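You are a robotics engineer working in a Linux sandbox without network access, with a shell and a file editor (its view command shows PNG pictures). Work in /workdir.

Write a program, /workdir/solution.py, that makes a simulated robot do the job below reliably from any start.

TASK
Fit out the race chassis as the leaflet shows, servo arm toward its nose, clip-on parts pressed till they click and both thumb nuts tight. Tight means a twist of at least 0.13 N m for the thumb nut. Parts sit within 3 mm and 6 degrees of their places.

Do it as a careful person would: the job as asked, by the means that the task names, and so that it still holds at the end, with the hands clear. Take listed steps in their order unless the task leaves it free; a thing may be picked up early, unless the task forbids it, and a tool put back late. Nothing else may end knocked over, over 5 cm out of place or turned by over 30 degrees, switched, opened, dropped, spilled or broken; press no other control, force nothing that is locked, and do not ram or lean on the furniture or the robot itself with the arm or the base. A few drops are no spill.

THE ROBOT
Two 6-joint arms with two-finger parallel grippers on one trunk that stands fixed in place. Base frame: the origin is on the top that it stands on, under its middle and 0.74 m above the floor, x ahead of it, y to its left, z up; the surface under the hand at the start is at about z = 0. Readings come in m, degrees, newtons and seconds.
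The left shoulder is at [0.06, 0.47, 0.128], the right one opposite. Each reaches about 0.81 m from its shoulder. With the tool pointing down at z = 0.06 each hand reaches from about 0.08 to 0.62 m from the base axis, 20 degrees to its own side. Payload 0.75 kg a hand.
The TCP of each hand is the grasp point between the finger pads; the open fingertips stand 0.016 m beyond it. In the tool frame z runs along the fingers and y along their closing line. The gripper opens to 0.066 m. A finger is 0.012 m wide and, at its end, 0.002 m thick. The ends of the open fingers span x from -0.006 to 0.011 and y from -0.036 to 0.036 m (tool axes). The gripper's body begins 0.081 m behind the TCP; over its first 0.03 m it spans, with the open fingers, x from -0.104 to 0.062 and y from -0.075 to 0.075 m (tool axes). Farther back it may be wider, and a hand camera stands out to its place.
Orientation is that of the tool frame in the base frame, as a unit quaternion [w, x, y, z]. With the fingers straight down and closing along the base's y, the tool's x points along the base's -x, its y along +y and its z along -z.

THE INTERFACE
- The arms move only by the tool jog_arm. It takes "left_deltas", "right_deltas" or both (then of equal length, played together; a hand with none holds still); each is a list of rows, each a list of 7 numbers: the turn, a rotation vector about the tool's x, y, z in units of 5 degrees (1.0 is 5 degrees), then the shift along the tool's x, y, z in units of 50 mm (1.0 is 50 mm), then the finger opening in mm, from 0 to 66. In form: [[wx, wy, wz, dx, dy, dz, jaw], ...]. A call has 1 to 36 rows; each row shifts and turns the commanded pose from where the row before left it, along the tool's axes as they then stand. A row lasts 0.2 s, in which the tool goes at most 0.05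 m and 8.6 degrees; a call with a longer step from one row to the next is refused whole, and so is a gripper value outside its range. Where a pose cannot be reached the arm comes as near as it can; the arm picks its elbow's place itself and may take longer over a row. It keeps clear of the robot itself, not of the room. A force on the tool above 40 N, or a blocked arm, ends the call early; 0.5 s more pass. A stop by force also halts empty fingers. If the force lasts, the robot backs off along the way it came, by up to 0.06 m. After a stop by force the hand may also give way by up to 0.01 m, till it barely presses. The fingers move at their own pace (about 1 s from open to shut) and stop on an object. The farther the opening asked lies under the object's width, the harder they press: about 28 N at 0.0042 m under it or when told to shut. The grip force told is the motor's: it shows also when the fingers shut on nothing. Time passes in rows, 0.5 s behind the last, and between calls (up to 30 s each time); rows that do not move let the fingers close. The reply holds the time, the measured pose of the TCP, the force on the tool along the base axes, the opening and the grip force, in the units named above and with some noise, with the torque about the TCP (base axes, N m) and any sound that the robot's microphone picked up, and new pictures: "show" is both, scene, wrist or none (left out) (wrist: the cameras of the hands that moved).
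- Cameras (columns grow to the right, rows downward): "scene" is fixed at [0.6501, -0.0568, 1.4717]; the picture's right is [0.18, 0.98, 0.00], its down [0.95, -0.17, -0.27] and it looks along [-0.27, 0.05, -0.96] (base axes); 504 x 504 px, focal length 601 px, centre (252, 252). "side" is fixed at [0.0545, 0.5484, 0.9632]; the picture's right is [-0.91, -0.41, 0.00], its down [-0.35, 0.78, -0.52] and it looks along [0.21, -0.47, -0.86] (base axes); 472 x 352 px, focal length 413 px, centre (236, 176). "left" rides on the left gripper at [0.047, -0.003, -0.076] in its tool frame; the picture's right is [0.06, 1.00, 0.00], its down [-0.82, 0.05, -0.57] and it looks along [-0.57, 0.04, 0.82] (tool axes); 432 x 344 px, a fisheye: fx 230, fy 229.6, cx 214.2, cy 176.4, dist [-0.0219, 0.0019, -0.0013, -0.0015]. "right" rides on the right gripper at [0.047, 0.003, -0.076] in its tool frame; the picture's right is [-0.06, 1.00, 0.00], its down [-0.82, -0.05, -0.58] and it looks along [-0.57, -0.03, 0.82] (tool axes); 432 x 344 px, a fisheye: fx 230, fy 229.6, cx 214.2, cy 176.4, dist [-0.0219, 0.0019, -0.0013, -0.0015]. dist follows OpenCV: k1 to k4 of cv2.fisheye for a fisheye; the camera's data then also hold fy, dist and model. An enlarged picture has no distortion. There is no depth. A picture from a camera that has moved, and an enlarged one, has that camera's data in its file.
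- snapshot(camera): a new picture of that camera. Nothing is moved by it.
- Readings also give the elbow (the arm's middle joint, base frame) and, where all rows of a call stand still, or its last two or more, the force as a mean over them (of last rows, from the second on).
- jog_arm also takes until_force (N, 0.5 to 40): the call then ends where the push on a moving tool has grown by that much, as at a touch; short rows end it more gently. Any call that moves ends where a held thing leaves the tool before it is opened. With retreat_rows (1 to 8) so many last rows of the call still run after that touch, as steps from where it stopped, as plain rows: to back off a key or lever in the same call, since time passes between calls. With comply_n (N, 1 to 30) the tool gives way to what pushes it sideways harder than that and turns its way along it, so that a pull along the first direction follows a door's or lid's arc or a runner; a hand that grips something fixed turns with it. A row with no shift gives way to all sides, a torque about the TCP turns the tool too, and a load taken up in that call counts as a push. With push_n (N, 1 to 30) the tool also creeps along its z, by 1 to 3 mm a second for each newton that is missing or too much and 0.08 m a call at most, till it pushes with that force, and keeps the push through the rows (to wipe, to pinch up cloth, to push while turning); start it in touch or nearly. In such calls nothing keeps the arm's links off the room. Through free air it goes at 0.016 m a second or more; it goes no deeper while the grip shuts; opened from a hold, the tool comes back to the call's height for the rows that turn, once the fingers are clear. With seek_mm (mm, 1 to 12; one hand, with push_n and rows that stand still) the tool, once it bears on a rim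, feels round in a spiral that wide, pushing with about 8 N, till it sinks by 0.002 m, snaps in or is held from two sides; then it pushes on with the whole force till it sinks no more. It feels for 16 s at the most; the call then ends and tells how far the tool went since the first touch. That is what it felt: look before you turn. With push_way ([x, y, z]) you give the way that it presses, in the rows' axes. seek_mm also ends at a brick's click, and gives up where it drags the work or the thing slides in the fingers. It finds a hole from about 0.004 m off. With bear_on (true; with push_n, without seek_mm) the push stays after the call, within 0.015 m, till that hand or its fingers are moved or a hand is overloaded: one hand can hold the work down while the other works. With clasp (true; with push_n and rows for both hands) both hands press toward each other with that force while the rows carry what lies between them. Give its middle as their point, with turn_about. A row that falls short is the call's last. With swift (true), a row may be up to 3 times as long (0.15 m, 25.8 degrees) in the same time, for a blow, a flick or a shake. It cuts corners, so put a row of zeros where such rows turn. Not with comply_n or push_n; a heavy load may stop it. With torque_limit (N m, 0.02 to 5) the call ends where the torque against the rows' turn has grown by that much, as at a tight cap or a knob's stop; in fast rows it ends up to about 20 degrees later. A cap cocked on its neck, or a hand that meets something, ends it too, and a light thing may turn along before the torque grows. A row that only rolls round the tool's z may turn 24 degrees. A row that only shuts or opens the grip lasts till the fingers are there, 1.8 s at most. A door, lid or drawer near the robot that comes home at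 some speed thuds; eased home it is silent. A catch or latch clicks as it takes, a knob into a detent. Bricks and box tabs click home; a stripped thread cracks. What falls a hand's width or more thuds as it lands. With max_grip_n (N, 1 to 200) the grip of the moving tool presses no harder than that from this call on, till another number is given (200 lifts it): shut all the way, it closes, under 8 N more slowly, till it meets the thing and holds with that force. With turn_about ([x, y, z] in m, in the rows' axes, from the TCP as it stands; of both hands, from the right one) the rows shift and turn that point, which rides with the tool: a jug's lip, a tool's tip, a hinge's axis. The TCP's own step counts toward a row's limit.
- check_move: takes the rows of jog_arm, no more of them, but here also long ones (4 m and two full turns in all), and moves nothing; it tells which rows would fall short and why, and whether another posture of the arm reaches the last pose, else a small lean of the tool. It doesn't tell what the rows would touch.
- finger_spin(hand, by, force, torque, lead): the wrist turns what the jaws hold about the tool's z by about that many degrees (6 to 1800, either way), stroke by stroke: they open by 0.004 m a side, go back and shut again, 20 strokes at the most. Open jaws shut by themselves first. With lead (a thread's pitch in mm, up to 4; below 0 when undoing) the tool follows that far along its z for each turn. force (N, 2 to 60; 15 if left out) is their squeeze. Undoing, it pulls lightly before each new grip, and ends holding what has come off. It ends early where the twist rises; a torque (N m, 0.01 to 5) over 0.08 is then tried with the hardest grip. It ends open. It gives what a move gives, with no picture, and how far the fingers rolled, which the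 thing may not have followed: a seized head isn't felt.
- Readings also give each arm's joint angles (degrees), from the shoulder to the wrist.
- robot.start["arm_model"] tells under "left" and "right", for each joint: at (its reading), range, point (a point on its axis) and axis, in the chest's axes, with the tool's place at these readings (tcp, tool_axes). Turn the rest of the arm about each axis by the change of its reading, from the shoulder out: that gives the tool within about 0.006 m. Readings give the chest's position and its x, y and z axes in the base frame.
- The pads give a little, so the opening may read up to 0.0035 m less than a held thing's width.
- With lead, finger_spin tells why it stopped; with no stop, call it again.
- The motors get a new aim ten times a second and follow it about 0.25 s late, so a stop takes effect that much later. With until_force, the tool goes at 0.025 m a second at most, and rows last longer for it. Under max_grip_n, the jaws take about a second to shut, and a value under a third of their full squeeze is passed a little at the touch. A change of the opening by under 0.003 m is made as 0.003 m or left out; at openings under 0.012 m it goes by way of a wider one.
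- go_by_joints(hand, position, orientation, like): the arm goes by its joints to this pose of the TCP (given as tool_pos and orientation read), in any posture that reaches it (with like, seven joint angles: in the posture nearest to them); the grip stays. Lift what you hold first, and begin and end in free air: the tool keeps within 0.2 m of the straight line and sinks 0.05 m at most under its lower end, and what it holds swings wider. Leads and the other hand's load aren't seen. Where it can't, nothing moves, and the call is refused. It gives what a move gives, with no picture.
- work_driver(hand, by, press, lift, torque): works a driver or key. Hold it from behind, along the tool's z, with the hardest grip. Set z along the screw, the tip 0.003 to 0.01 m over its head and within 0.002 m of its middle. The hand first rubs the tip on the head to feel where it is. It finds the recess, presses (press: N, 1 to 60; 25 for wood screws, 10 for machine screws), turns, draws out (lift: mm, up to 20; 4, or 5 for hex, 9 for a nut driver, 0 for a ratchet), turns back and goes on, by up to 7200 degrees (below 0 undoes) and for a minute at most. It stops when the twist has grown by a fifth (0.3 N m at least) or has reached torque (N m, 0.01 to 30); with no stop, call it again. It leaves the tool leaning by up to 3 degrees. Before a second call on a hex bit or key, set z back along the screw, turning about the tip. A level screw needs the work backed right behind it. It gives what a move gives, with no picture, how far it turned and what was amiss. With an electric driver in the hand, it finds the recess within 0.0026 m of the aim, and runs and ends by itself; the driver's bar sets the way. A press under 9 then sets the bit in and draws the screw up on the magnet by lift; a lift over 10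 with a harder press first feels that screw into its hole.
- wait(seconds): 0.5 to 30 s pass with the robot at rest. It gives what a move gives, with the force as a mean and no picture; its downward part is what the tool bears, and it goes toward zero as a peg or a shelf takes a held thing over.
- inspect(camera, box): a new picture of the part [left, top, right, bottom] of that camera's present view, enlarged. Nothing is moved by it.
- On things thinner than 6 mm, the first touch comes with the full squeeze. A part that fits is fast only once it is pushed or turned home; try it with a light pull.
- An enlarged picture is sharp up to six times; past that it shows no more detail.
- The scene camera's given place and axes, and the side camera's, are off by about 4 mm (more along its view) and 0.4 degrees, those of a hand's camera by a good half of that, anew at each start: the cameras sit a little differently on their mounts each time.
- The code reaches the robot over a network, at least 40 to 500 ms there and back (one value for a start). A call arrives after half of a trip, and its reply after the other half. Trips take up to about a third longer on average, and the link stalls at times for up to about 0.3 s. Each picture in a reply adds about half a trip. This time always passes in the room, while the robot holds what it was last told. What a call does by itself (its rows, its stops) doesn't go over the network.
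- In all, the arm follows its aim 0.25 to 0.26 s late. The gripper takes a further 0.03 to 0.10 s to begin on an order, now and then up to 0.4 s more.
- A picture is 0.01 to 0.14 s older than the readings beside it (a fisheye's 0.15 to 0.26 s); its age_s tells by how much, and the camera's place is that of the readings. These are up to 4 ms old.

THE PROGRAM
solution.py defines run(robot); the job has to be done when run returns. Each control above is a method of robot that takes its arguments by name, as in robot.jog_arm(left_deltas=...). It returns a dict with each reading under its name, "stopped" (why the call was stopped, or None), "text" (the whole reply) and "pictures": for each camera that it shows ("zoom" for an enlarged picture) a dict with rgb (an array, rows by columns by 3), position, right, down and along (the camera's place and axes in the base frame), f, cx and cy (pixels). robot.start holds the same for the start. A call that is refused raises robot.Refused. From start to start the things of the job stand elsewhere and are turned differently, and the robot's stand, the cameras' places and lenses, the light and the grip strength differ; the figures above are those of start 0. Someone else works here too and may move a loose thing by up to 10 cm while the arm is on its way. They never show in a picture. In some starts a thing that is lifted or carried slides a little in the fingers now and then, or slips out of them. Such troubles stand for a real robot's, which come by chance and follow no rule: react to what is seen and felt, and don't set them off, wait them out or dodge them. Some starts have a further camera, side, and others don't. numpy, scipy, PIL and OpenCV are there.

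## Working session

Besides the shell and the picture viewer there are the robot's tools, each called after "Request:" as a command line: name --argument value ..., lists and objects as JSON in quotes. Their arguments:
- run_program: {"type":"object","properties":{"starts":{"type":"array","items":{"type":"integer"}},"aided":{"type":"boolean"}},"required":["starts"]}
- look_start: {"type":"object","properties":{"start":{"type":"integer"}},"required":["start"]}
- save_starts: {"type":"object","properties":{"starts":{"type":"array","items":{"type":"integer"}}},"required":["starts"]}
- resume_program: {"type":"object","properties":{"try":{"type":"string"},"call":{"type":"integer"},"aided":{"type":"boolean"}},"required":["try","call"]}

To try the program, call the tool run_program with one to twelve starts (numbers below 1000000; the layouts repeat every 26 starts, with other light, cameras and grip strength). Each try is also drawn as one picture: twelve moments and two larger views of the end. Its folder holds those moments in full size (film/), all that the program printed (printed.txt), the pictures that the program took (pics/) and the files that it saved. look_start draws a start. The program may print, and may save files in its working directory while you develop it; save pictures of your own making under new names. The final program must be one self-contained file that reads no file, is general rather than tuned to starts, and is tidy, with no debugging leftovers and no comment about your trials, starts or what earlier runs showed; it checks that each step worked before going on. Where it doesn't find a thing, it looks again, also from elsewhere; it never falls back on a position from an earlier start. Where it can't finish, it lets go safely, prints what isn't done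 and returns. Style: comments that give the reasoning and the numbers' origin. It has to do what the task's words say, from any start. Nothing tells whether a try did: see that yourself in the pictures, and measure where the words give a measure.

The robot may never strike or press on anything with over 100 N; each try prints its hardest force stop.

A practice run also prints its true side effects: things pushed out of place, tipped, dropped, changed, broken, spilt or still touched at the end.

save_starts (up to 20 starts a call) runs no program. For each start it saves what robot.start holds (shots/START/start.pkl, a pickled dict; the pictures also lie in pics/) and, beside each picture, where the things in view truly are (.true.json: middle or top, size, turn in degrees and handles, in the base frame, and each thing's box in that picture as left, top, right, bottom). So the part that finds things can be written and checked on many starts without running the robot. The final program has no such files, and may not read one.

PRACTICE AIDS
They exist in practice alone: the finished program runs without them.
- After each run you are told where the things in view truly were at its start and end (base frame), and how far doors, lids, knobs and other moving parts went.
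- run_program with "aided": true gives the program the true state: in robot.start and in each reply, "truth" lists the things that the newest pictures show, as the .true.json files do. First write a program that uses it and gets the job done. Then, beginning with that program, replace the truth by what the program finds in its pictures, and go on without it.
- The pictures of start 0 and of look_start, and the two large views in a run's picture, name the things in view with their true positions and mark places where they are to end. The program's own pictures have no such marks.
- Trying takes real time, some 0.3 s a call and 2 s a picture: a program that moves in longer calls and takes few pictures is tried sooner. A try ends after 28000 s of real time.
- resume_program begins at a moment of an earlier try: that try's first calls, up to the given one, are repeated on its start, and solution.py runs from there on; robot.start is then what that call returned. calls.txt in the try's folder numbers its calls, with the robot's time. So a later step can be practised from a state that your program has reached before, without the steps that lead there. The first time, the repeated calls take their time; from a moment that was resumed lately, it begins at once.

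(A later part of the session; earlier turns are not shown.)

```bash
cd /workdir; cat src/f_arm.py src/i_planning.py
```

```text
# ----------------------------------------------------------------------------
# The arms
# ----------------------------------------------------------------------------

# Lengths of the links, from robot.start["arm_model"].
UPPER_ARM, FOREARM, WRIST = np.array([59.55, 0, 300]), 300.0, 199.8
# The joints' ranges less a margin. The elbow keeps 25 degrees away from full stretch, because
# nearer to it the robot follows its rows badly.
JOINTS_LOW = np.array([-165, -98, 36, -110, 8, -168])
JOINTS_HIGH = np.array([165, 66, 170, 110, 122, 168])
# Torque for each degree that a joint trails its aim (N m), from pressing on the table.
JOINT_STIFFNESS = np.radians([43, 265, 227, 10.4, 37, 10.4])
OPEN = 66.0
TIP = np.array([0, 0, 16.0])
# At this height of the TCP a held part passes 20 mm over the chassis' rear tower.
TRAVEL_HEIGHT = 170.0


class Stopped(Exception):
    """A move ended before its last row."""


def upright(yaw):
    """The tool's turn with the fingers straight down; at yaw 0 the camera is on the robot's side."""
    return turn(Z * yaw) @ turn(Y * 180)


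class Arm:
    """One arm. Its readings differ from the true joints by offsets that are found by sight."""

    def __init__(self, robot, name, sounds):
        self.robot, self.name, self.side = robot, name, -1 if name == 'left' else 1
        start = robot.start
        self.shoulder = 1000 * np.add(start['arm_model'][name]['point'][1], start['chest position'])
        self.offsets = np.zeros(6)
        self.lens = start['pictures'][name]
        self.mount = inv(self.read_pose(start)) @ camera_pose(self.lens)
        self.told_mount = self.mount.copy()
        self.take_in(start)
        self.aim, self.jaw, self.in_step = self.reading.copy(), OPEN, False
        self.trim, self.sounds = np.zeros((2, 6)), sounds

    # Kinematics

    def chain(self, q):
        """The tool's pose, and a point on each joint's axis with the axis itself."""
        T, points, axes = shift(*self.shoulder), [], []
        spin = Z * self.side
        links = [(0, 0, 0), (0, 0, 0), UPPER_ARM, (0, 0, FOREARM), (0, 0, 0), (0, 0, 0)]
        for link, axis, degrees in zip(links, [spin, Y, Y, spin, Y, spin], q):
            T = T @ shift(*link) @ turn(axis * degrees)
            points.append(T[:3, 3])
            axes.append(T[:3, :3] @ axis)
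        return T @ shift(z=WRIST), np.array(points), np.array(axes)

    def place(self, q):
        return self.chain(q)[0]

    def rates(self, q, point=(0, 0, 0)):
        """Turn and shift of a point of the tool for one degree of each joint."""
        T, points, axes = self.chain(q)
        return np.c_[axes, np.cross(axes, apply(T, point) - points) * math.radians(1)].T

    def solve(self, T, slack=0.0):
        """The joints, elbow up, that give this pose; None if it is out of reach."""
        x, y, z = apply(T, (0, 0, -WRIST)) - self.shoulder
        reach, upper = math.hypot(x, y, z), length(UPPER_ARM)
        bend = (reach ** 2 - upper ** 2 - FOREARM ** 2) / (2 * upper * FOREARM)
        # With the wrist right over the shoulder, the waist could stand any way.
        if abs(bend) >= 1 or math.hypot(x, y) < 60 - 3 * slack:
            return None
        kink = math.degrees(math.atan2(UPPER_ARM[0], UPPER_ARM[2]))
        rise = math.acos((reach ** 2 + upper ** 2 - FOREARM ** 2) / (2 * reach * upper))
        waist = math.degrees(math.atan2(y, x))
        shoulder = math.degrees(math.atan2(math.hypot(x, y), z) - rise) - kink
        elbow = math.degrees(math.acos(bend)) + kink
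        W = inv(turn(Z * waist) @ turn(Y * (shoulder + elbow))) @ T
        roll, pitch, twist = np.degrees([math.atan2(W[1, 2], W[0, 2]), math.acos(min(W[2, 2], 1)),
                                         math.atan2(W[2, 1], -W[2, 0])])
        q = np.array([waist * self.side, shoulder, elbow, roll * self.side, pitch, twist * self.side])
        return q if (q > JOINTS_LOW - slack).all() and (q < JOINTS_HIGH + slack).all() else None

    # Readings

    def read_pose(self, reply):
        w, x, y, z = reply[self.name + '_orientation']
        return pose(Rotation.from_quat([x, y, z, w]).as_matrix(),
                    np.multiply(reply[self.name + '_tool_pos'], 1000))

    def take_in(self, reply):
        # The joints are told to 0.1 degree only; the tool's pose gives the next digit.
        q = np.delete(reply[self.name + '_joint angles'], 2)
        J = self.rates(q) / 0.04
        error = gap(self.read_pose(reply), self.place(q)) / 0.04
        self.reading = q + np.linalg.solve(J.T @ J + np.eye(6) / 0.04 ** 2, J.T @ error)
        self.width, self.squeeze = 1000 * reply[self.name + '_gripper_width'], reply[self.name + '_grip_force']
        self.reply = reply  # DEBUG

    @property
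    def joints(self):
        return self.reading + self.offsets

    @property
    def tool(self):
        return self.place(self.joints)

    @property
    def eye(self):
        return self.tool @ self.mount

    # Sight

    def zoom(self, point, size):
        """An enlarged picture of about size mm round a point."""
        lens, local = self.lens, apply(inv(self.eye), point)
        off_axis = math.radians(angle(local, Z))
        off_axis *= np.polyval([*lens['dist'][::-1], 1], off_axis ** 2)
        pixel = (lens['cx'], lens['cy']) + lens['f'] * off_axis * unit(local[:2])
        height, width = lens['rgb'].shape[:2]
        half = np.clip(lens['f'] * math.atan2(size / 2, length(local)), width / 12, height / 2)
        pixel = np.clip(pixel, half, (width - half, height - half))
        reply = self.robot.inspect(camera=self.name, box=[int(v) for v in (*pixel - half, *pixel + half)])
        return Picture(reply['pictures']['zoom'], self.eye)

    def viewpoint(self, point, distance, yaw, slant):
        """The tool pose that shows a point in the clear, just ahead of the open fingers.

        The line of sight runs slant degrees from straight down, toward the heading yaw.
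        """
        sight = turn(Y * -16)[:3, 2]
        T = upright(yaw) @ turn(Y * (16 - slant))
        return shift(*(point - apply(T, self.mount[:3, 3] + sight * distance))) @ T

    # Moves

    def call(self, control, **arguments):
        reply = getattr(self.robot, control)(**arguments)
        self.take_in(reply)
        self.sounds += re.findall('snap|pop', reply.get('heard') or '')
        return reply

    def idle_aim(self):
        """The aim at which the joints carry the arm and no more; at any other, they creep."""
        return self.reading + self.lead(self.joints).mean(0)

    def lose_step(self, why):
        """After a stop the robot holds the arm where it is, and counts further rows from there."""
        self.aim, self.in_step = self.idle_aim(), False
        raise Stopped(why)

    def set_aim(self, aim):
        """A short step by the joints. It is more exact than a row, and rows add up from it."""
        T = self.place(aim)
        x, y, z, w = Rotation.from_matrix(T[:3, :3]).as_quat()
        try:
            reply = self.call('go_by_joints', hand=self.name, position=(T[:3, 3] / 1000).tolist(),
                              orientation=[float(v) for v in (w, x, y, z)],
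                              like=np.insert(aim, 2, 0).tolist())
        except self.robot.Refused:
            return self.play([aim], hold=1)
        self.aim, self.in_step = aim, True
        if reply['stopped']:
            self.lose_step(reply['stopped'])

    def play(self, aims, jaw=None, hold=0, **options):
        """Leads the aim through these joint readings, in rows that jog_arm takes."""
        self.jaw = self.jaw if jaw is None else float(np.clip(jaw, 0, OPEN))
        steps, q, T = [], self.aim, self.place(self.aim)
        pending = list(aims)
        pending += (pending[-1:] or [q]) * hold
        while pending:
            T_next = self.place(pending[0])
            step = inv(T) @ T_next
            if length(step[:3, 3]) > 49 or length(turn_of(step)) > 8.5:
                pending.insert(0, (q + pending[0]) / 2)
                continue
            q, T = pending.pop(0), T_next
            steps.append((q, [*(turn_of(step) / 5), *(step[:3, 3] / 50), self.jaw]))
        for first in range(0, len(steps), 36):
            batch = steps[first:first + 36]
            rows = [[float(v) for v in row] for _, row in batch]
            reply = self.call('jog_arm', **{self.name + '_deltas': rows}, **options)
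            self.aim = batch[-1][0].copy()
            if reply['stopped'] or 'out of reach' in reply['text']:
                self.lose_step(reply['stopped'] or 'out of reach')

    def lead(self, q):
        """How far the aim has to lie from joints that are falling (row 0) or rising (row 1).

        Measured by rocking each joint: the shoulder's sag and friction grow with the reach.
        """
        reach = length(apply(self.place(q), (0, 0, -WRIST))[:2] - self.shoulder[:2])
        sag = np.array([0, 0.06 - 0.0031 * reach, -0.3, 0, 0, 0])
        friction = np.array([0.15, 0.35 + 0.0019 * reach, 0.38, 0.15, 0.19, 0.1])
        return np.array([sag - friction, sag + friction]) + self.trim

    def aim_for(self, q, q_before):
        """The aim that brings the joints from q_before to q against their friction."""
        rising = (1 + np.clip((q - q_before) / 0.05, -1, 1)) / 2
        low, high = self.lead(q)
        return q - self.offsets + low + (high - low) * rising

    def learn_lead(self, asked):
        """Notes how far each joint that was asked to move, in free air, trails its aim."""
        surplus = self.aim - self.reading - self.lead(self.joints)
        if self.reading[2] < JOINTS_LOW[2] + 2:
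            return
        if np.abs(surplus).min(0).max() > 2:
            # That is more than friction: the robot's command isn't what it is taken to be.
            self.lose_step('the arm fell behind')
        surplus = np.clip(surplus, -0.6, 0.6)
        for j in np.flatnonzero(np.abs(asked) > 0.05):
            k = int(asked[j] > 0)
            self.trim[k, j] += 0.4 * surplus[k, j]
            self.trim[1 - k, j] += 0.15 * surplus[k, j]

    def follow(self, path, jaw=None, hold=1, free=True):
        path = [self.joints] + path
        # The way that each joint goes is judged over the last few rows.
        aims = [self.aim_for(q, path[max(0, k - 3)]) for k, q in enumerate(path[1:])]
        # The robot may leave out steps of under half a degree; a brief roll makes it take them.
        self.play(aims[:-1] + [aims[-1] + (0, 0, 0, 0, 0, 1.2), aims[-1]], jaw, hold)
        if free:
            self.learn_lead(path[-1] - path[max(0, len(path) - 5)])

    def line(self, T, start=None, pace=12.0):
        """Joints along the straight line to T, at most pace mm or half as many degrees apart."""
        start = self.tool if start is None else start
        step = gap(T, start)
        count = math.ceil(max(length(step[3:]), 2 * length(step[:3]), 0.1) / pace)
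        path = [self.solve(nudge(start, step * k / count, start[:3, 3]), slack=10)
                for k in range(1, count + 1)]
        if any(q is None for q in path):
            raise Stopped('out of reach')
        return path

    def glide(self, T, pace=12.0, jaw=None, hold=1, free=True):
        """Moves the tool along a straight line to T."""
        self.follow(self.line(T, pace=pace), jaw, hold, free)

    def settle(self, T, point=TIP, within=0.5, tries=8):
        """Works off what friction has left of the way to T, judged at a point of the tool."""
        trim = self.trim.copy()
        for _ in range(tries):
            error = gap(T, self.tool, point)
            if length(error[3:5]) < within and abs(error[5]) < 2.5 * within and length(error[:3]) < 0.7:
                return
            if length(error[3:]) > 8 or length(error[:3]) > 4:
                self.glide(T)
            else:
                q, before = self.line(T)[-1], self.joints
                self.set_aim(self.aim_for(q, before))
                self.learn_lead(q - before)
        if length(gap(T, self.tool, point)[3:]) > 2:
            # Something is in the way, and what seemed to be friction was contact.
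            self.trim = trim

    def raised(self, T, height, pivot=(0, 0, 0), elbow=0):
        """T lifted to this height; where the elbow would have to stretch, the tool leans outward."""
        T = shift(z=max(0.0, height - T[2, 3])) @ T
        axis = np.cross(unit((T[:3, 3] - self.shoulder) * (1, 1, 0)), Z)
        for lean in itertools.chain(range(0, 50, 2), range(-2, -30, -2)):
            leaning = nudge(T, np.r_[axis * lean, 0, 0, 0], apply(T, pivot))
            q = self.solve(leaning)
            if q is not None and q[2] > elbow:
                return leaning
        raise Stopped('out of reach')

    def lift(self, height):
        self.glide(self.raised(self.tool, self.tool[2, 3] + height), pace=6, free=False)

    def standing(self, tip, roll):
        """The tool as upright as the reach allows, its tips at a point and its last joint at roll."""
        bearing = math.degrees(math.atan2(*(tip - self.shoulder)[1::-1]))
        for lean in range(50):
            T = shift(*tip) @ upright(bearing) @ turn(Y * -lean) @ shift(*-TIP)
            if self.solve(T) is not None:
                return T @ turn(Z * roll)
        return shift(*tip)

    def sweep(self, T, height):
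        """Joints that lead across to above T, at about this height."""
        start = self.joints
        way = self.solve(self.raised(T, height)) - start
        count = math.ceil(np.abs(way / (3, 3, 4, 5, 5, 7)).max()) + 2
        path = [start + way * (1 - math.cos(math.pi * k / count)) / 2 for k in range(1, count + 1)]
        # Joints that turn evenly may let the tool dip on the way.
        return [q if self.place(q)[2, 3] > height - 10
                else self.solve(self.raised(self.place(q), height - 10)) for q in path]

    def travel(self, T, jaw=None, height=TRAVEL_HEIGHT):
        """Goes up to a safe height, across, and straight down to T."""
        if self.tool[2, 3] < height - 10:
            self.glide(self.raised(self.tool, height), pace=20, hold=0, free=False)
        if not self.in_step:
            self.ease()
        self.follow(self.sweep(T, height), jaw, hold=2)
        if T[2, 3] < height - 0.1:
            self.glide(T, pace=15, hold=2)

    def yield_to(self, q, force, point):
        """How far the joints give when a point of the tool presses with this force (N, base axes)."""
        torque = self.rates(q, point)[3:].T @ force / math.radians(1) / 1000
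        return torque / JOINT_STIFFNESS

    def sinking_aim(self, q):
        """The aim at which a tool that comes from above stops at these joints."""
        return self.aim_for(q, self.solve(shift(z=4) @ self.place(q), slack=20))

    def press(self, T, force, point, pace=3.0):
        """Moves on to T, and there builds up a downward force at a point of the tool.

        The aims allow for each joint's give, so that the push has no sideways part.
        """
        path = [self.joints] + self.line(T, pace=pace)
        aims = [self.aim_for(q, path[0]) for q in path[1:]]
        aims[-1] = self.sinking_aim(path[-1])
        give, steps = self.yield_to(path[-1], -Z * force, point), math.ceil(force / 4)
        self.play(aims + [aims[-1] + give * (k + 1) / steps for k in range(steps)], hold=1)

    def ease(self, bearing=False):
        """Takes the load off the joints, so that the hand neither creeps nor springs when it lets go.

        bearing: their friction still leans downward, since a slight pull would undo a clip.
        """
        self.set_aim(self.sinking_aim(self.joints) if bearing else self.idle_aim())

    def roll(self, to, **options):
        """Turns the last joint alone, in one call; upward is clockwise from above."""
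        twists = np.linspace(self.aim[5], to * self.side - self.offsets[5], 37)[1:]
        self.play([np.r_[self.aim[:5], twist] for twist in twists], **options)

    def set_jaw(self, jaw, limit=200):
        self.play([self.aim], jaw, hold=2, max_grip_n=limit)
# ----------------------------------------------------------------------------
# Planning: which hand takes a part, how, and whether it has to be set down on the way.
# Costs have no unit; 1 is about a lean of 20 degrees at the seat.
# ----------------------------------------------------------------------------

BACK_OFF = 38.0     # from so far before a grasp, the camera sees the whole part past the fingers
EXTRA_LEG = 4.0     # the cost of setting a part down and taking it anew
COLLISION = 100.0
HEADINGS = [turn(Z * yaw) for yaw in range(0, 360, 30)]


def resting(part, attitude, spot):
    """The pose in which a part, turned thus, lies on the table with its middle over a spot."""
    low = apply(attitude, part.shape.corners)[:, 2].min()
    return shift(*(spot - apply(attitude, part.shape.middle)[:2]), -low) @ attitude


def tilt_of(T):
    return angle(T[:3, 2], Z)


class Station:
    """A pose of a part, with the things round it, at which a hand takes or leaves it.

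    seat: the pose in the chassis' frame, if it is the part's seat.
    onward: the cost of getting from here to the seat.
    rests: the pose that the part comes to when it is let go here.
    """

    def __init__(self, part, T, things, seat=None):
        self.part, self.T, self.things, self.seat = part, T, things, seat
        self.tools, self.known, self.onward, self.rests = T @ part.grasps, {}, 0.0, T

    def lean_costs(self, arm, tools):
        """Beyond 56 degrees of lean, the gripper's body comes down to the table."""
        tilts = np.degrees(np.arccos(np.clip(-tools[..., 2, 2], -1, 1)))
        wrists = tools[..., :3, 3] - WRIST * tools[..., :3, 2] - arm.shoulder
        near = (np.linalg.norm(wrists, axis=-1) < length(UPPER_ARM) + FOREARM) & (tilts < 56)
        costs = (tilts / (30 if self.seat is None else 20)) ** 2 + (np.maximum(tilts - 40, 0) / 10) ** 2
        return np.where(near, costs, np.inf)

    def judge(self, arm, tool, width):
        """The cost of a tool pose for its tight spots, and the opening to come or go with."""
        if self.seat is None:
            plays, away = (14, 7), tool @ shift(z=-20)
        else:
            plays, away = (6, 4), shift(z=self.part.entry + 6) @ tool
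        q, q_away = arm.solve(tool), arm.solve(away)
        if q is None or q_away is None:
            return np.inf, None
        options = []
        for rank, play in enumerate(plays):
            jaw = min(OPEN, width + play)
            room = clearance(apply(tool, hand_points(jaw)), self.things)
            options.append((rank + 0.3 * max(0.0, 4 - room) ** 2 + COLLISION * (room < 0.6), jaw))
            if room > 3:
                break
        cost, jaw = min(options)
        if self.seat is None and cost < COLLISION:
            hover = apply(tool @ shift(z=-BACK_OFF), hand_points(OPEN))
            cost += COLLISION * (clearance(np.r_[hover, hover + 25 * Z, hover + 50 * Z], self.things) < 2)
        # A nearly stretched elbow places the tool badly, and a wrist near its end leaves no play.
        stretch, twist = (50 if self.seat is None else 58) - min(q[2], q_away[2]), abs(q[5]) - 140
        return cost + (max(0.0, stretch) / 8) ** 2 + (max(0.0, twist) / 20) ** 2, jaw

    def cost(self, arm, k):
        if (arm, k) not in self.known:
            self.known[arm, k] = self.judge(arm, self.tools[k], self.part.widths[k])
        return self.known[arm, k][0]


Move = collections.namedtuple('Move', 'cost arm grasp source target', defaults=[None] * 4)


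def best_move(arms, source, targets, limit=COLLISION, dislikes=0.0):
    """The cheapest way to carry a part from one station to any of the others in one grasp."""
    part, best = source.part, Move(limit)
    if not targets:
        return best
    rough = np.array([[target.lean_costs(arm, target.tools) + target.onward for target in targets]
                      + source.lean_costs(arm, source.tools) for arm in arms]) + part.dislikes + dislikes
    # A frail grip is kept for short ways, and can't press a part home.
    rough += part.frail * np.array([[0.1 * length(gap(target.T, source.T)[3:]) if target.seat is None
                                     else COLLISION] for target in targets])
    for flat in np.argsort(rough, axis=None):
        a, t, k = np.unravel_index(flat, rough.shape)
        cost = rough[a, t, k]
        if cost >= best.cost:
            break
        if part.fits_fingers(k):
            for station in (source, targets[t]):
                cost += station.cost(arms[a], k) if cost < best.cost else 0
            if cost < best.cost:
                best = Move(cost, arms[a], k, source, targets[t])
    return best


class Route:
    """The ways of a part to its seat: straight, or by way of a free spot on the table.

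    A part on its side is stood up by taking it with a lean one way and leaving it with a
    lean the other way. If there is no room for that, it is first laid on a spot as it is.
    """

    def __init__(self, arms, part, things, chassis, spots):
        self.arms, self.part, self.things, self.spots = arms, part, things, spots
        self.seats = [Station(part, chassis @ seat, things, seat) for seat in part.seats]
        self.uprights = functools.cache(lambda spot: self.stages(pose(), spot, self.seats, 8))

    def station(self, attitude, spot, onward=0.0):
        station = Station(self.part, resting(self.part, pose(attitude[:3, :3]), np.array(spot)), self.things)
        station.onward = onward
        return station

    def stages(self, attitude, spot, further, limit):
        """The headings of a part on a spot from which one of the further stations is in reach."""
        stations = []
        for heading in HEADINGS:
            station = self.station(heading @ attitude, spot)
            move = best_move(self.arms, station, further, limit)
            station.onward = EXTRA_LEG + move.cost
            stations += [station] if move.arm else []
        return stations

    def nearly_uprights(self, spot):
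        """Let go within 20 degrees of upright, a part drops flat: none tips over short of 39."""
        stations = list(self.uprights(spot))
        for level, tilt in itertools.product(self.uprights(spot), tipped(20, 4, 1)):
            stations.append(self.station(level.T @ tilt, spot, level.onward + 1))
            stations[-1].rests = level.T
        return stations

    def first_move(self, source, dislikes):
        """The spots are weighed in their order, and only while the best way so far is a dear one."""
        best, tilt = best_move(self.arms, source, self.seats, COLLISION, dislikes), tilt_of(source.T)

        def better(stations):
            move = best_move(self.arms, source, stations, best.cost, dislikes)
            return move if move.arm else best

        for rank, spot in enumerate(self.spots):
            if best.cost > EXTRA_LEG + 1 + 2 * rank:
                best = better(self.nearly_uprights(spot) if tilt > 60 else self.uprights(spot))
        for rank, spot in enumerate(self.spots):
            if best.cost > 4 * EXTRA_LEG + 2 * rank and tilt > 30:
                for attitude in [source.T] if abs(tilt - 90) < 15 and best.arm else self.part.sides:
                    best = better(self.stages(attitude, spot, self.nearly_uprights(spot), 25))
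        # Out of a nook, any way of lying on the open table is a step forward.
        if best.arm is None:
            best = better(self.anyhow())
        return best

    def anyhow(self):
        return [self.station(heading @ attitude, spot, EXTRA_LEG + tilt_of(attitude) / 10)
                for attitude in [pose()] + tipped(90, 4, 1) + tipped(180, 1, 1)
                for heading in HEADINGS for spot in self.spots]

    def destination(self, load, planned=None):
        """Where to take a part as it now lies in the hand: as planned, if that will still do."""
        def cost(station):
            tool = station.T @ inv(load.T)
            lean = station.lean_costs(load.arm, tool)
            return station.onward + lean + (station.judge(load.arm, tool, load.width)[0] if lean < np.inf else 0)

        if planned is not None and cost(planned) < COLLISION:
            return planned
        return min(([] if planned is None else [planned] + self.seats) + self.anyhow(), key=cost)
```

```bash
cd /workdir; cat src/j_bench.py
```

```text
# ----------------------------------------------------------------------------
# The bench: finding out where everything is. That is done with the hand cameras; the fixed
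# ones are too far off to show the small parts well, and only tell where something has fallen.
# ----------------------------------------------------------------------------

class Trouble(Exception):
    """A step didn't work, and has to be tried anew."""


class GivenUp(Exception):
    """The job can't be finished."""


def obstacle(*solids):
    return Shape([prism(outline, low, high, 'any', axis, edges='') for outline, low, high, axis in solids])


TABLE = obstacle((rect(2000, 2000), -50, 0, 2))
POLE = obstacle((disc(110), 0, 45, 2), (rect(60, 60), 0, 900, 2))
ARM_FOOT = obstacle((disc(220), 0, 45, 2), (disc(160), 45, 220, 2))
# From the chassis: the leaflet on its stand behind the jig (a wedge that keeps the hand's
# body off it), the wiring chart at the far left, and the back wall.
FURNITURE = obstacle(([(205, 45), (275, 280), (370, 45)], -235, 270, 1),
                     (rect(230, 320, at=(225, 750)), 0, 270, 2), (rect(100, 2000, at=(460, 0)), 0, 900, 2))
BOARDS = [Shape([box(x, y, 0, 6, 'brass', edges='high')], 4) for x, y in [(270, 160), (320, 176)]]

# Middles of the pictures that cover the boards, and then the bench round them, from the chassis.
NEAR_TILES = [(x, y * side) for side in (1, -1) for x, y in [(-55, 260), (125, 260), (125, 420), (-55, 420)]]
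FAR_TILES = [(x, y * side) for side in (-1, 1) for x, y in
             [(170, 520), (20, 520), (-120, 520), (240, 350), (-190, 270), (-200, 90), (200, 90)]]


@functools.cache
def fingers(jaw):
    return Shape(finger_pieces(jaw))


def fingers_of(arm):
    return fingers(round(arm.width)), arm.tool


def unlikeliness(spot, part):
    """How badly a patch's size suits a part. A patch that is cut off may be any amount too small."""
    if spot.colour != part.colour:
        return np.inf
    excess = math.log(spot.area / part.area)
    misfit = abs(excess) if spot.whole else 0.7 + max(excess, -0.3 * excess)
    # Labels and shadows also pass for grey, so the coloured parts are settled first.
    return misfit + 0.3 * (spot.colour == 'grey')


class Bench:
    def __init__(self, robot):
        self.robot, self.sounds = robot, []
        self.arms = [Arm(robot, 'left', self.sounds), Arm(robot, 'right', self.sounds)]
        self.frame, self.chassis = Shape(chassis_pieces(), 3), None
        self.parts, self.boards, self.active = kit(), [], self.arms[1]
        self.outlooks, self.surveyed = {}, []

    def note(self, *words):  # DEBUG
        pass  # DEBUG
    show = keep = note  # DEBUG

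    # What is known

    def place_of(self, part):
        return part.T if part.seat is None else self.chassis @ part.seat

    def objects(self, but=None):
        """The chassis and the parts, each as a shape with its pose."""
        return [(self.frame, self.chassis)] + [(p.shape, self.place_of(p)) for p in self.parts
                                               if p is not but and self.place_of(p) is not None]

    def near(self, point, but=None):
        return [(shape, T) for shape, T in self.objects(but)
                if length(apply(T, shape.middle) - point) < 130 + shape.radius]

    def obstacles(self, but=None, ground=0.0):
        """All that a hand must keep off; ground lifts the table and the boards."""
        return ([(shape, shift(z=ground) @ T) for shape, T in [(TABLE, pose())] + self.boards]
                + [(POLE, pose()), (FURNITURE, shift(*self.chassis[:2, 3]))]
                + [(ARM_FOOT, shift(*arm.shoulder[:2])) for arm in self.arms] + self.objects(but))

    def missing(self):
        return [part for part in self.parts if self.place_of(part) is None]

    # Getting a view

    def use(self, arm):
        """Only one arm at a time is out over the bench."""
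        if self.active is not arm:
            self.park(self.active)
        self.active = arm
        return arm

    @staticmethod
    def park(arm):
        arm.travel(shift(210, -450 * arm.side, 250) @ upright(0), jaw=OPEN)

    def arm_for(self, point):
        return min(self.arms, key=lambda arm: length(point - arm.shoulder))

    def face(self, arm, point, distance, slant, heading):
        """Brings the camera to bear on a point from this heading (0: from the shoulder), or near it."""
        things, bearing = self.obstacles(), math.degrees(math.atan2(*(point - arm.shoulder)[1::-1]))
        for off, more in sorted(grid(steps(160, 20), steps(30, 10)), key=lambda c: abs(c[0]) + 2.5 * abs(c[1])):
            T = arm.viewpoint(point, distance, bearing + heading + off, slant + more)
            hand = apply(T, hand_points(OPEN))
            # Parts that aren't found yet stand 50 mm high at the most.
            if arm.solve(T) is not None and hand[:, 2].min() > 58 and clearance(hand, things) > 9:
                # A short way beyond the chassis' ends needs no detour upward.
                stay_low = (length(gap(T, arm.tool)[3:]) < 200
                            and min(abs(U[1, 3] - self.chassis[1, 3]) for U in (T, arm.tool)) > 250)
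                self.use(arm).travel(T, OPEN, min(TRAVEL_HEIGHT, T[2, 3]) if stay_low else TRAVEL_HEIGHT)
                return True
        return False

    def pictures_of(self, arm, point, size, distance, slant, headings):
        return [arm.zoom(point, size) for heading in headings if self.face(arm, point, distance, slant, heading)]

    # The chassis and the boards

    def find_chassis(self, arm):
        """Looks over the middle of the bench, and from elsewhere if the chassis isn't there."""
        for y, yaw, slant in [(0, 55, 40), (0, 30, 30), (-120, 55, 40), (120, 55, 40)]:
            point = np.array([340, y, CHASSIS_HEIGHT])
            T = arm.viewpoint(point, 400, yaw * arm.side, slant)
            if arm.solve(T) is None:
                continue
            arm.travel(T, OPEN)
            picture = arm.zoom(point, 600)
            yaws = range(0, 360, 5) if self.chassis is None else turn_of(self.chassis)[2] + steps(10, 5)
            found = search(self.frame, [shift(*point) @ turn(Z * a) for a in yaws],
                           grid(steps(100, 4), steps(160, 4), [0]), [picture.overhead(point, 760, 1.25)],
                           2.5, stride=3)
            seen = max((fit(self.frame, T, [picture], 12, (3, 3, 3, 10, 10, 10)) for _, T in found),
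                       key=lambda f: f.support)
            self.note('overview', arm.name, seen.support, seen.T[:3, 3])  # DEBUG
            if seen.support > 0.5:
                return picture, seen
        raise Trouble("the chassis can't be found")

    def calibrate(self):
        """Looks at the chassis from all round with both hands, and fits the arms to what they see."""
        sightings = []

        def add(arm, picture, seen):
            sightings.append((arm, arm.reading, inv(picture.frame) @ seen.T, seen.information))
            self.chassis = calibrate(self.arms, seen.T if self.chassis is None else self.chassis,
                                     self.frame.middle, sightings)

        for arm in self.arms:
            add(arm, *self.find_chassis(self.use(arm)))
            own = -arm.side
            for k, (yaw, slant, distance, y) in enumerate(CALIBRATION_VIEWS):
                points = [self.chassis[:3, 3] + (-inward / 3, (y + inward) * own, 10) for inward in range(0, 161, 20)]
                for point in points:
                    T = arm.viewpoint(point, distance, yaw * own, slant)
                    if arm.solve(T) is not None:
                        arm.travel(T)
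                        picture = arm.zoom(point, 260)
                        guess = slide(self.frame, self.chassis, picture, point, 75 if k < 3 else 30)
                        seen = fit(self.frame, guess, [picture], 14, (3, 3, 3, 10, 10, 10))
                        self.note('cal', arm.name, seen.support)  # DEBUG
                        if seen.support > 0.5:
                            add(arm, picture, seen)
                        break

    def find_board(self, arm):
        """The board on this arm's side of the chassis, if there is one."""
        point = np.r_[self.chassis[:2, 3] + (10, -315 * arm.side), 6]
        for heading in (0, 50, -50):
            for picture in self.pictures_of(arm, point, 460, 400, 20, [heading]):
                plan, fits = picture.overhead(point, 640, 1.25), []
                for board in BOARDS:
                    poses = [shift(*point[:2]) @ turn(Z * a) for a in steps(30, 2.5)]
                    for _, T in search(board, poses, grid(steps(90, 3), steps(90, 3), [0]), [plan], 2.5, keep=2):
                        fits.append((fit(board, T, [picture], 10, (0.5, 0.5, 5, 9, 9, 1), [fingers_of(arm)]), board))
                seen, board = max(fits, key=lambda f: weight_of(f[0]))
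                self.note('board', seen.support, BOARDS.index(board), gap(seen.T, shift(*point[:2])))  # DEBUG
                self.show([picture], board, seen.T)  # DEBUG
                if seen.support > 0.45:
                    return [(board, shift(*seen.T[:2, 3]) @ turn(Z * turn_of(seen.T)[2]))]
        return []

    def look_at_chassis(self, arm, part, also_hiding=()):
        """Renews the chassis' pose, as this camera sees it from where it is now."""
        seat = apply(self.chassis, part.seats[0][:3, 3])
        point = seat + unit((arm.eye[:3, 3] - seat) * (1, 1, 0)) * 15
        picture = arm.zoom(point, 190)
        others = [fingers_of(arm), *also_hiding] + self.near(seat)[1:]
        seen = fit(self.frame, self.chassis, [picture], 9, (0.25, 0.25, 0.5, 1.5, 1.5, 1), others)
        if seen.support < 0.7:
            # The chassis has some play on its jig; a wall's width off, half of its edges still fit.
            poses = [self.chassis @ turn(Z * a) for a in steps(5, 1)]
            for _, T in search(self.frame, poses, grid(steps(14, 1), steps(14, 1), [0]), [picture], 0.9, others):
                again = fit(self.frame, T, [picture], 9, (0.25, 0.25, 1.5, 3, 3, 1), others)
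                seen = again if again.support > seen.support + 0.04 else seen
        self.note('chassis', seen.support, round(seen.count), gap(seen.T, self.chassis, part.seats[0][:3, 3]))  # DEBUG
        self.show([picture], self.frame, seen.T, others)  # DEBUG
        self.keep('chassis', part.name, self.chassis, picture)  # DEBUG
        self.chassis = seen.T
        return picture

    # The parts

    def spots_at(self, place):
        """The patches in one picture of 270 mm round a place on the bench."""
        point = np.r_[place[:2], 15]
        arm, spots = self.arm_for(point), []
        for picture in self.pictures_of(arm, point, 270, 320, 20, [0]):
            spots += spots_in(picture, silhouette(picture, [(self.frame, self.chassis), fingers_of(arm)], 4), 15)
            self.show([picture], None, None)  # DEBUG
            self.keep('tile', picture, arm.tool, self.chassis)  # DEBUG
        return spots

    def in_range(self, point):
        """Whether a point lies on the bench's bare top; other things, and a green mat, lie beyond."""
        x, y = point[:2] - self.chassis[:2, 3]
        return point[0] > -20 and x < 330 and -600 < y < 540

    def explains(self, spot):
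        """Whether a patch belongs to a part that is found already."""
        eye = spot.picture.frame[:3, 3]
        behind = spot.picture.on_level(spot.picture.project(spot.place), -5)
        return any(shape.hides(apply(inv(T), eye), apply(inv(T), [behind]), grow=2)[0]
                   for shape, T in self.objects()[1:])

    def identify(self, arm, point, parts, reach, aloft=False):
        """Takes a close look at a point, and notes which of these parts lies there, and how."""
        radius = max(part.shape.radius for part in parts)

        def look(headings):
            return self.pictures_of(arm, point, 2 * (radius + reach) + 20, 150 + radius, 32, headings)

        pictures = look((-45, 45))
        if not pictures:
            return None
        others, fits = self.near(point, parts[0]), []
        # Most parts lie flat, so that is tried for all of them before anything else.
        for stages, part in itertools.product((slice(1), slice(1, None)), parts):
            fits += [(seen, part) for seen in recognise(part, pictures, point, reach, others, aloft, stages)]
            seen, part = max(fits, key=lambda f: weight_of(f[0]))
            if seen.support > part.clear + 0.15:
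                break
        self.note('identify', [p.name for p in parts], part.name, seen.support, apply(seen.T, part.shape.middle), tilt_of(seen.T))  # DEBUG
        self.keep('identify', [p.name for p in parts], point, reach, pictures, part.name, seen.T)  # DEBUG
        share = max(colour_share(part, seen.T, picture, [(fingers(OPEN), picture.frame @ inv(arm.mount))])
                    for picture in pictures)
        self.note('   colour', share, part.share)  # DEBUG
        if seen.support < part.clear or share < 0.6 * part.share:
            self.show(pictures, part.shape, seen.T)  # DEBUG
            return None
        seen, in_doubt = which_way(part, seen.T, pictures, others)
        if in_doubt:
            pictures += look((135, -135))
            seen, _ = which_way(part, seen.T, pictures, others)
        self.note('   way', seen.support, in_doubt, tilt_of(seen.T), turn_of(seen.T)[2])  # DEBUG
        self.show(pictures, part.shape, seen.T)  # DEBUG
        part.is_at(seen.T)
        part.seen_by = {arm}
        return part

    def search_at(self, places, patience):
        """Looks over these places, and then closely at the patches that may be missing parts."""
        spots = [spot for place in places for spot in self.spots_at(place)]
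        centres, tried = [place[:2] for place in places], []
        while spots and self.missing():
            def rank(spot):
                # The leaflet is full of small drawings, so what lies about there comes last.
                x, y = spot.place[:2] - self.chassis[:2, 3]
                return (min(unlikeliness(spot, part) for part in self.missing())
                        + 0.25 * (self.arm_for(spot.place) is not self.active)
                        + 0.8 * (x > 170 and -235 < y < 270))

            spot = min(spots, key=rank)
            if rank(spot) > patience:
                return
            spots.remove(spot)
            if not self.in_range(spot.place) or self.explains(spot) or any(
                    length(spot.place - place) < 15 for place in tried):
                continue
            if not spot.whole and min(length(spot.place[:2] - centre) for centre in centres) > 60:
                centres.append(spot.place[:2])
                spots += self.spots_at(spot.place) if len(centres) < len(places) + 6 else []
                continue
            kinds = {part.name: part for part in self.missing()[::-1]}.values()
            parts = sorted((part for part in kinds if unlikeliness(spot, part) < rank(spot) + 0.7),
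                           key=lambda part: unlikeliness(spot, part))
            # The less of a part a patch covers, the farther it may lie from its middle.
            reach = 9 + parts[0].shape.radius * (0.25 + max(0.0, 0.8 - spot.area / parts[0].area))
            self.note('spot', spot.colour, spot.place, round(spot.area), spot.whole, rank(spot))  # DEBUG
            if not self.identify(self.arm_for(spot.place), spot.place, parts, reach):
                tried.append(spot.place)

    def take_stock(self):
        middle = self.chassis[:2, 3]
        self.boards = [board for arm in self.arms[::-1] for board in self.find_board(arm)]
        self.search_at([middle + tile for tile in NEAR_TILES], 1.6)

    def look_on_seat(self, arm, part):
        point = apply(self.chassis @ part.seats[0], part.shape.middle + Z * part.entry / 2)
        if self.face(arm, point, 150 + part.shape.radius, 32, 0):
            self.look_at_chassis(arm, part)
        return self.identify(arm, point, [part], 12, aloft=True)

    def survey(self):
        """The fixed cameras' pictures of the chassis and its jig, with both hands out of the way."""
        self.park(self.active)
        corners, pictures = apply(self.chassis, grid((-160, 160), (-250, 220), (-28, 70))), []
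        for name, data in self.robot.start['pictures'].items():
            if name in ('scene', 'side'):
                whole = Picture(data, camera_pose(data))
                pixels = np.clip(whole.project(corners), 0, whole.size).astype(int)
                box = self.outlooks.setdefault(name, np.r_[pixels.min(0), pixels.max(0)].tolist())
                if min(box[2] - box[0], box[3] - box[1]) > 40:
                    data = self.robot.inspect(camera=name, box=box)['pictures']['zoom']
                    pictures.append(Picture(data, camera_pose(data)))
        return pictures

    def resting_places(self, part, picture, pixel):
        """Points on a line of sight, 20 mm apart or more; first those at which a part is borne."""
        points = np.array([picture.on_level(pixel, height) for height in range(125, 4, -3)])
        sunk = points - Z * np.ptp(part.shape.corners, axis=0).min() / 2
        things, places = [(TABLE, pose())] + self.boards + self.objects(part), []
        gaps = np.array([clearance(point[None], things) for point in sunk])
        for point in points[np.argsort(np.maximum(np.abs(gaps), 2), kind='stable')]:
            if all(length(point - place) > 20 for place in places):
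                places.append(point)
        return places[:3]

    def look_on_chassis(self, part):
        """Looks closely at what has changed on the chassis and its jig since the part was taken."""
        clues = []
        for before, after in zip(self.surveyed, self.survey()):
            # The chassis shows how far off the camera's told place is.
            guess = slide(self.frame, self.chassis, before, self.chassis[:3, 3], 21)
            seen = fit(self.frame, guess, [before], 8, (0.5, 0.5, 1, 5, 5, 2), self.objects()[1:])
            after.frame = self.chassis @ inv(seen.T) @ before.frame
            grain = length(after.frame[:3, 3] - self.chassis[:3, 3]) / after.f
            self.keep('survey', part.name, before, after, self.chassis)  # DEBUG
            for weight, pixel in changes(before, after):
                places = self.resting_places(part, after, pixel)
                clues += [(weight * grain ** 2 * 0.4 ** rank, place) for rank, place in enumerate(places)]
        tried = []
        for weight, place in sorted(clues, key=lambda clue: -clue[0]):
            if part.T is None and len(tried) < 5 and all(length(place - other) > 12 for other in tried):
                tried.append(place)
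                self.note('clue', round(weight), place)  # DEBUG
                self.identify(self.arm_for(place), place, [part], 10 + part.shape.radius / 3, aloft=True)

    def look_for(self, part):
        """Searches where a part was last seen, then round there, then all over the bench."""
        middle, rounds = self.chassis[:2, 3], []
        if part.last_seen is not None:
            last = part.last_seen[:2]
            if length(last - apply(self.chassis @ part.seats[0], part.shape.middle)[:2]) < 30:
                self.look_on_seat(self.active, part)
            rounds = [[last], list(last + grid((-90, 90), (-90, 90))), list(middle + NEAR_TILES)]
        if part.T is None and part.dropped:
            self.look_on_chassis(part)
        for places in rounds + [[middle + tile] for tile in FAR_TILES] + [list(middle + NEAR_TILES)]:
            if part.T is None:
                self.search_at(places, 1.6)
        if part.T is None and not part.dropped:
            # It may have fallen unnoticed, or have been laid on the jig.
            part.dropped = True
            self.look_for(part)
        if part.T is None:
            raise GivenUp(f"the {part.name} can't be found")
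```

```bash
cd /workdir; sed -n 1,270p src/k_job.py
```

```text
# ----------------------------------------------------------------------------
# The job
# ----------------------------------------------------------------------------

# The wrist turns from -STROKE to STROKE with a nut, which is one call; the fingers pass the
# nut at this opening.
STROKE, NUT_OPENING = 145.0, 27.0
# A nut is tight from 0.13 N m on, and the pads slip on it at about 0.2 N m.
TWIST = 0.15
# The pads' friction holds a push of this share of the squeeze.
HOLDING = 0.56
# A firm squeeze would shoot a part away if a frail grip lost it.
FRAIL_SQUEEZE = 8
# Where a part catches, further tries go this far aside (tool axes); the camera judges x worst.
ASIDES = [(0, 0), (0.9, 0), (-0.9, 0), (0, 1), (0, -1), (1.7, 0), (-1.7, 0)]


class Load:
    """A part between the fingers, and its pose T in the tool's frame."""

    def __init__(self, arm, part, T, width, frail):
        self.arm, self.part, self.width, self.frail = arm, part, width, frail
        self.T = self.expected = T

    @property
    def is_held(self):
        return self.arm.width > max(self.width - 7, 0.6)

    def thing(self):
        return self.part.shape, self.arm.tool @ self.T

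    def fit_to(self, picture, others):
        """Fits the part to a picture whose camera is posed in the tool's frame.

        One picture tells the distance badly, so the pose that is expected from the pick counts
        for much, unless the part has clearly slid along the pads or turned between them.
        """
        shape = self.part.shape
        best = steady = fit(shape, self.expected, [picture], 12, (1.2, 2, 1.5, 0.6, 0.7, 0.6), others)
        poses = [nudge(self.T, np.r_[0, pitch, 0, 0, 0, 0], PAD) @ turn(Z * spin)
                 for pitch in steps(24, min(8, 130 / shape.radius)) for spin in self.part.spins]
        found = search(shape, poses, grid(steps(10, 1), [0], steps(13, 1)), [picture], 0.6, others, keep=3)
        for T in [self.T] + [T for _, T in found]:
            slid = fit(shape, T, [picture], 12, (1.2, 5, 1.2, 3, 0.7, 3), others)
            if slid.support > max(steady.support + 0.04, best.support):
                best, self.expected = slid, slid.T
        self.T = best.T
        return best


def misfit(part, T, seat):
    """How far a part is off its seat: sideways and upward (mm), and its turn (degrees)."""
    error = gap(inv(seat) @ T, pose(), part.shape.middle)
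    # Any turn about its own axis is right for what is round.
    counts = {'nut': (1, 1, 0), 'motor': (0, 1, 1)}.get(part.name, 1)
    return length(error[3:5]), error[5], length(error[:3] * counts)


def has_entered(part, T, seat):
    """Whether a part is past what it could catch on, so that a push would take it home."""
    sideways, upward, turned = misfit(part, T, seat)
    # Beside its stud, a nut would be 11 mm off at least.
    return (sideways < (9 if part.name == 'nut' else 4) and turned < 8
            and -5 < upward - part.rest < 0.6 * (part.entry - part.rest))


class Job(Bench):
    def __init__(self, robot):
        super().__init__(robot)
        self.load, self.doubts, self.troubles = None, [], (Trouble, Stopped, robot.Refused)

    # Planning

    def route_of(self, part):
        """Parts are laid aside between the pole and the jig, where both hands reach the table."""
        x, others = (self.chassis[0, 3] - 132 + 55) / 2, self.objects(part)[1:] + self.boards
        spots = [(x, 0), (x + 10, 100), (x + 10, -100), (x + 25, 200), (x + 25, -200)]
        free = [spot for spot in spots if all(
            shape.distance(apply(inv(T), [(*spot, 6)]))[0] > part.shape.radius + 8 for shape, T in others)]
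        return Route(self.arms, part, self.obstacles(part), self.chassis, free or spots)

    def plan(self, route, failed):
        """The next move of a part; failed: the grasps that have gone wrong."""
        part = route.part
        # Heights are seen to 2 mm only, but the part shows where the ground under it is.
        ground = clearance(apply(part.T, part.shape.corners), [(TABLE, pose())] + self.boards)
        source = Station(part, part.T, self.obstacles(part, ground if abs(ground) < 4 else 0))
        dislikes = sum(3.0 * (np.linalg.norm(part.grasps[:, :3, :3] - part.grasps[k, :3, :3], axis=(1, 2)) < 0.5)
                       for k in failed)
        move = route.first_move(source, dislikes)
        if move.arm is None:
            raise Trouble('there is no way to take it')
        self.note('plan', part.name, move.arm.name, 'stage %.0f' % tilt_of(move.target.T) if move.target.seat is None else 'seat', move.cost, 'lean', part.leans[move.grasp], 'pad', apply(part.grasps[move.grasp], PAD), 'w', part.widths[move.grasp], 'ground', ground, 'tilts', 180 - tilt_of(move.source.tools[move.grasp]), 180 - tilt_of(move.target.tools[move.grasp]))  # DEBUG
        return move

    # Taking

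    def check_place(self, arm, part):
        """Looks once more from just before the grasp, where the camera errs as the fingers do."""
        shape, point = part.shape, apply(part.T, part.shape.middle)
        picture = arm.zoom(point, 2 * shape.radius + 30)
        others = self.near(point, part) + [fingers_of(arm)]
        found = search(shape, [part.T], grid(steps(7, 0.7), steps(7, 0.7), [0]), [picture], 0.6, others)
        seen = max((fit(shape, T, [picture], 12, (1.5, 1.5, 1.5, 2, 2, 0.8), others)
                    for T in [part.T, found[0][1]]), key=lambda f: f.support)
        self.note('hover', seen.support, gap(seen.T, part.T, shape.middle))  # DEBUG
        self.show([picture], shape, seen.T)  # DEBUG
        if seen.support < part.clear:
            raise Trouble("it isn't where it was")
        part.is_at(seen.T)

    def look_in_hand(self):
        load = self.load
        arm, part = load.arm, load.part
        if not load.is_held:
            raise Trouble('it has slipped out')
        point = apply(arm.tool @ load.T, part.shape.middle)
        picture = arm.zoom(point, 2 * part.shape.radius + 22)
        picture.frame = arm.mount
        others = [(shape, inv(arm.tool) @ T) for shape, T in self.near(point, part) + [fingers_of(arm)]]
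        before, expected = load.T, load.expected  # DEBUG
        seen = load.fit_to(picture, others)
        self.note('in hand', seen.support, gap(seen.T, before, part.shape.middle), 'SLID' if load.expected is not expected else '', round(arm.width, 1))  # DEBUG
        self.show([picture], part.shape, seen.T, others)  # DEBUG
        self.keep('hand', part.name, before, expected, picture, arm.width, seen.T)  # DEBUG
        if seen.support < 0.7 * part.clear:
            raise Trouble("it isn't seen between the fingers")

    def way_out(self):
        """How far the load has to be drawn aside from under something, before it can go up."""
        load = self.load
        points = np.r_[apply(load.T, load.part.shape.point[::3]), hand_points(load.width)]
        points, things = apply(load.arm.tool, points), self.objects(load.part)
        least = min(clearance(points, things), 0) - 1

        def is_free(start, end):
            way = np.linspace(start, end, math.ceil(length(end - start) / 2.5) + 1)
            return all(clearance(points + step, things) > least for step in way)

        for distance in range(0, 91, 15):
            for heading in HEADINGS[:1 + 11 * (distance > 0)]:
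                aside = heading[:3, 0] * distance + 4 * Z
                if is_free(4 * Z, aside) and is_free(aside, aside + 100 * Z):
                    # The margin makes up for the 1 mm that was allowed for.
                    return heading[:3, 0] * (distance + 6) * (distance > 0)
        return np.zeros(3)

    def pick(self, part, move):
        arm, grasp, width = self.use(move.arm), part.grasps[move.grasp], part.widths[move.grasp]
        arm.travel(arm.raised(part.T @ grasp @ shift(z=-BACK_OFF), 0), OPEN)
        self.check_place(arm, part)
        tool = part.T @ grasp
        # The aim is put right while the fingertips are still 3 mm short of the part.
        depth = apply(inv(tool) @ part.T, part.shape.corners)[:, 2].min() - TIP[2]
        over = tool @ shift(z=max(depth - 3, -20))
        arm.glide(over, pace=8, jaw=move.source.known[arm, move.grasp][1])
        arm.settle(over, within=1)
        arm.glide(tool @ shift(z=-1), pace=4, free=False)
        arm.settle(tool, tries=3)
        self.note('at grasp', gap(arm.tool, tool, TIP))  # DEBUG
        if length(gap(arm.tool, tool, TIP)[3:]) > 3.5:
            raise Trouble("the fingers don't get round it")
        frail = part.frail[move.grasp]
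        if frail:
            room = apply(tool, hand_points(arm.jaw))[:, 2].min() - apply(part.T, part.shape.corners)[:, 2].min()
            arm.press(shift(z=-room - 0.5) @ tool, 1.5, TIP)
            self.note('grounded', room, gap(arm.tool, tool, TIP))  # DEBUG
        arm.ease()
        reached = arm.tool
        arm.set_jaw(0, FRAIL_SQUEEZE if frail else 200)
        self.note('width', arm.width, width, arm.reply[arm.name + '_grip_force'])  # DEBUG
        if not max(width - 4.5, 0.6) < arm.width < width + 4:
            raise Trouble('the fingers missed it')
        # The pads square the part up; only its place along them and its lean stay as they were.
        off = gap(inv(reached) @ part.T, inv(grasp), apply(grasp, PAD))
        self.load = Load(arm, part, nudge(inv(grasp), off * (0, 1, 0, 1, 0, 1), PAD), width, frail)
        part.T = None
        aside = self.way_out()
        if aside.any():
            self.note('way out', aside)  # DEBUG
            arm.lift(4)
            arm.glide(shift(*aside) @ arm.tool, pace=4, free=False)
        arm.lift(30)
        self.look_in_hand()

    # Leaving

    def carrying_height(self, T):
        """A frail grip may well lose its load, so that goes as low as the things round it allow."""
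        load = self.load
        points = np.r_[apply(load.T, load.part.shape.corners), hand_points(load.width)]
        for height in (45, 75, 110) if load.frail else ():
            if all(clearance(apply(load.arm.place(q), points), self.obstacles(load.part)) > 8
                   for q in load.arm.sweep(T, height)):
                return height
        return TRAVEL_HEIGHT

    def carry(self, route, target):
        """Takes the load to just above a station; to another one, if it slides too far for that."""
        load = self.load
        for _ in range(4):
            target, before = route.destination(load, target), load.T
            height = 15 if target.seat is None else load.part.entry + 10
            tool = load.arm.raised(shift(z=height) @ target.T @ inv(load.T), 0)
            load.arm.travel(tool, height=self.carrying_height(tool))
            self.look_in_hand()
            if load.part.shape.apart(load.T, before) < 2.5 or route.destination(load, target) is target:
                break
        return target

    def let_go(self, play):
        load, self.load = self.load, None
        load.part.T, load.part.seen_by = load.arm.tool @ load.T, set()
        load.arm.ease(bearing=True)
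        load.arm.set_jaw(load.width + play)
        load.arm.lift(30)

    def set_down(self, station):
        load, T = self.load, station.T
        arm, held = load.arm, load.T
        arm.glide(shift(z=5) @ T @ inv(held), pace=4)
        arm.settle(shift(z=4) @ T @ inv(held), held[:3, 3], within=1.5, tries=2)
        arm.press(shift(z=-1) @ T @ inv(held), 0.5 if load.frail else 3, held[:3, 3])
        self.note('set down', gap(arm.tool @ held, T))  # DEBUG
        self.let_go(14)
        load.part.T = station.rests

    @property
    def clicked(self):
        """A clip snaps as it takes, and pops if it is pulled off again."""
        return self.sounds[-1:] == ['snap']

    def hover(self, seat, aside):
        """Brings the load to just above its seat, judging both afresh as it comes down."""
        load = self.load
        arm, part = load.arm, load.part
        for height in (part.entry + 5, part.entry + 1.5):
            if height < part.entry + 2:
                self.look_in_hand()
            self.look_at_chassis(arm, part, [load.thing()])
            tool = self.chassis @ seat @ shift(z=height) @ inv(load.T) @ shift(*aside)
            arm.glide(tool, pace=3)
            arm.settle(tool, load.T[:3, 3])
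            self.note('over seat', gap(arm.tool @ load.T, self.chassis @ seat))  # DEBUG

    def insert(self, seat):
        """Lowers the load onto its seat and presses it in; lifts it and tries anew if it catches."""
        load = self.load
        arm, part = load.arm, load.part
        for aside in ASIDES:
            if not self.clicked:
                self.hover(seat, aside)
            tool = self.chassis @ seat @ shift(z=part.rest) @ inv(load.T) @ shift(*aside)
            for force in part.forces:
                # Going on where the part slides in the fingers would only set them on its host.
                if force < HOLDING * arm.squeeze and arm.tool[2, 3] > tool[2, 3] - 1.5:
                    arm.press(tool, force, load.T[:3, 3])
                    self.note('pressed', force, gap(arm.tool @ load.T, self.chassis @ seat), np.array(arm.reply[arm.name + '_contact_force']), self.sounds)  # DEBUG
                if self.clicked:
                    return
            arm.ease(bearing=True)
            self.look_in_hand()
            self.look_at_chassis(arm, part, [load.thing()])
            self.note('seated', *misfit(part, arm.tool @ load.T, self.chassis @ seat))  # DEBUG
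            if self.clicked or has_entered(part, arm.tool @ load.T, self.chassis @ seat):
                return
            arm.lift(part.entry + 8 - misfit(part, arm.tool @ load.T, self.chassis @ seat)[1])
            self.look_in_hand()
        raise Trouble("it doesn't go onto its seat")
```

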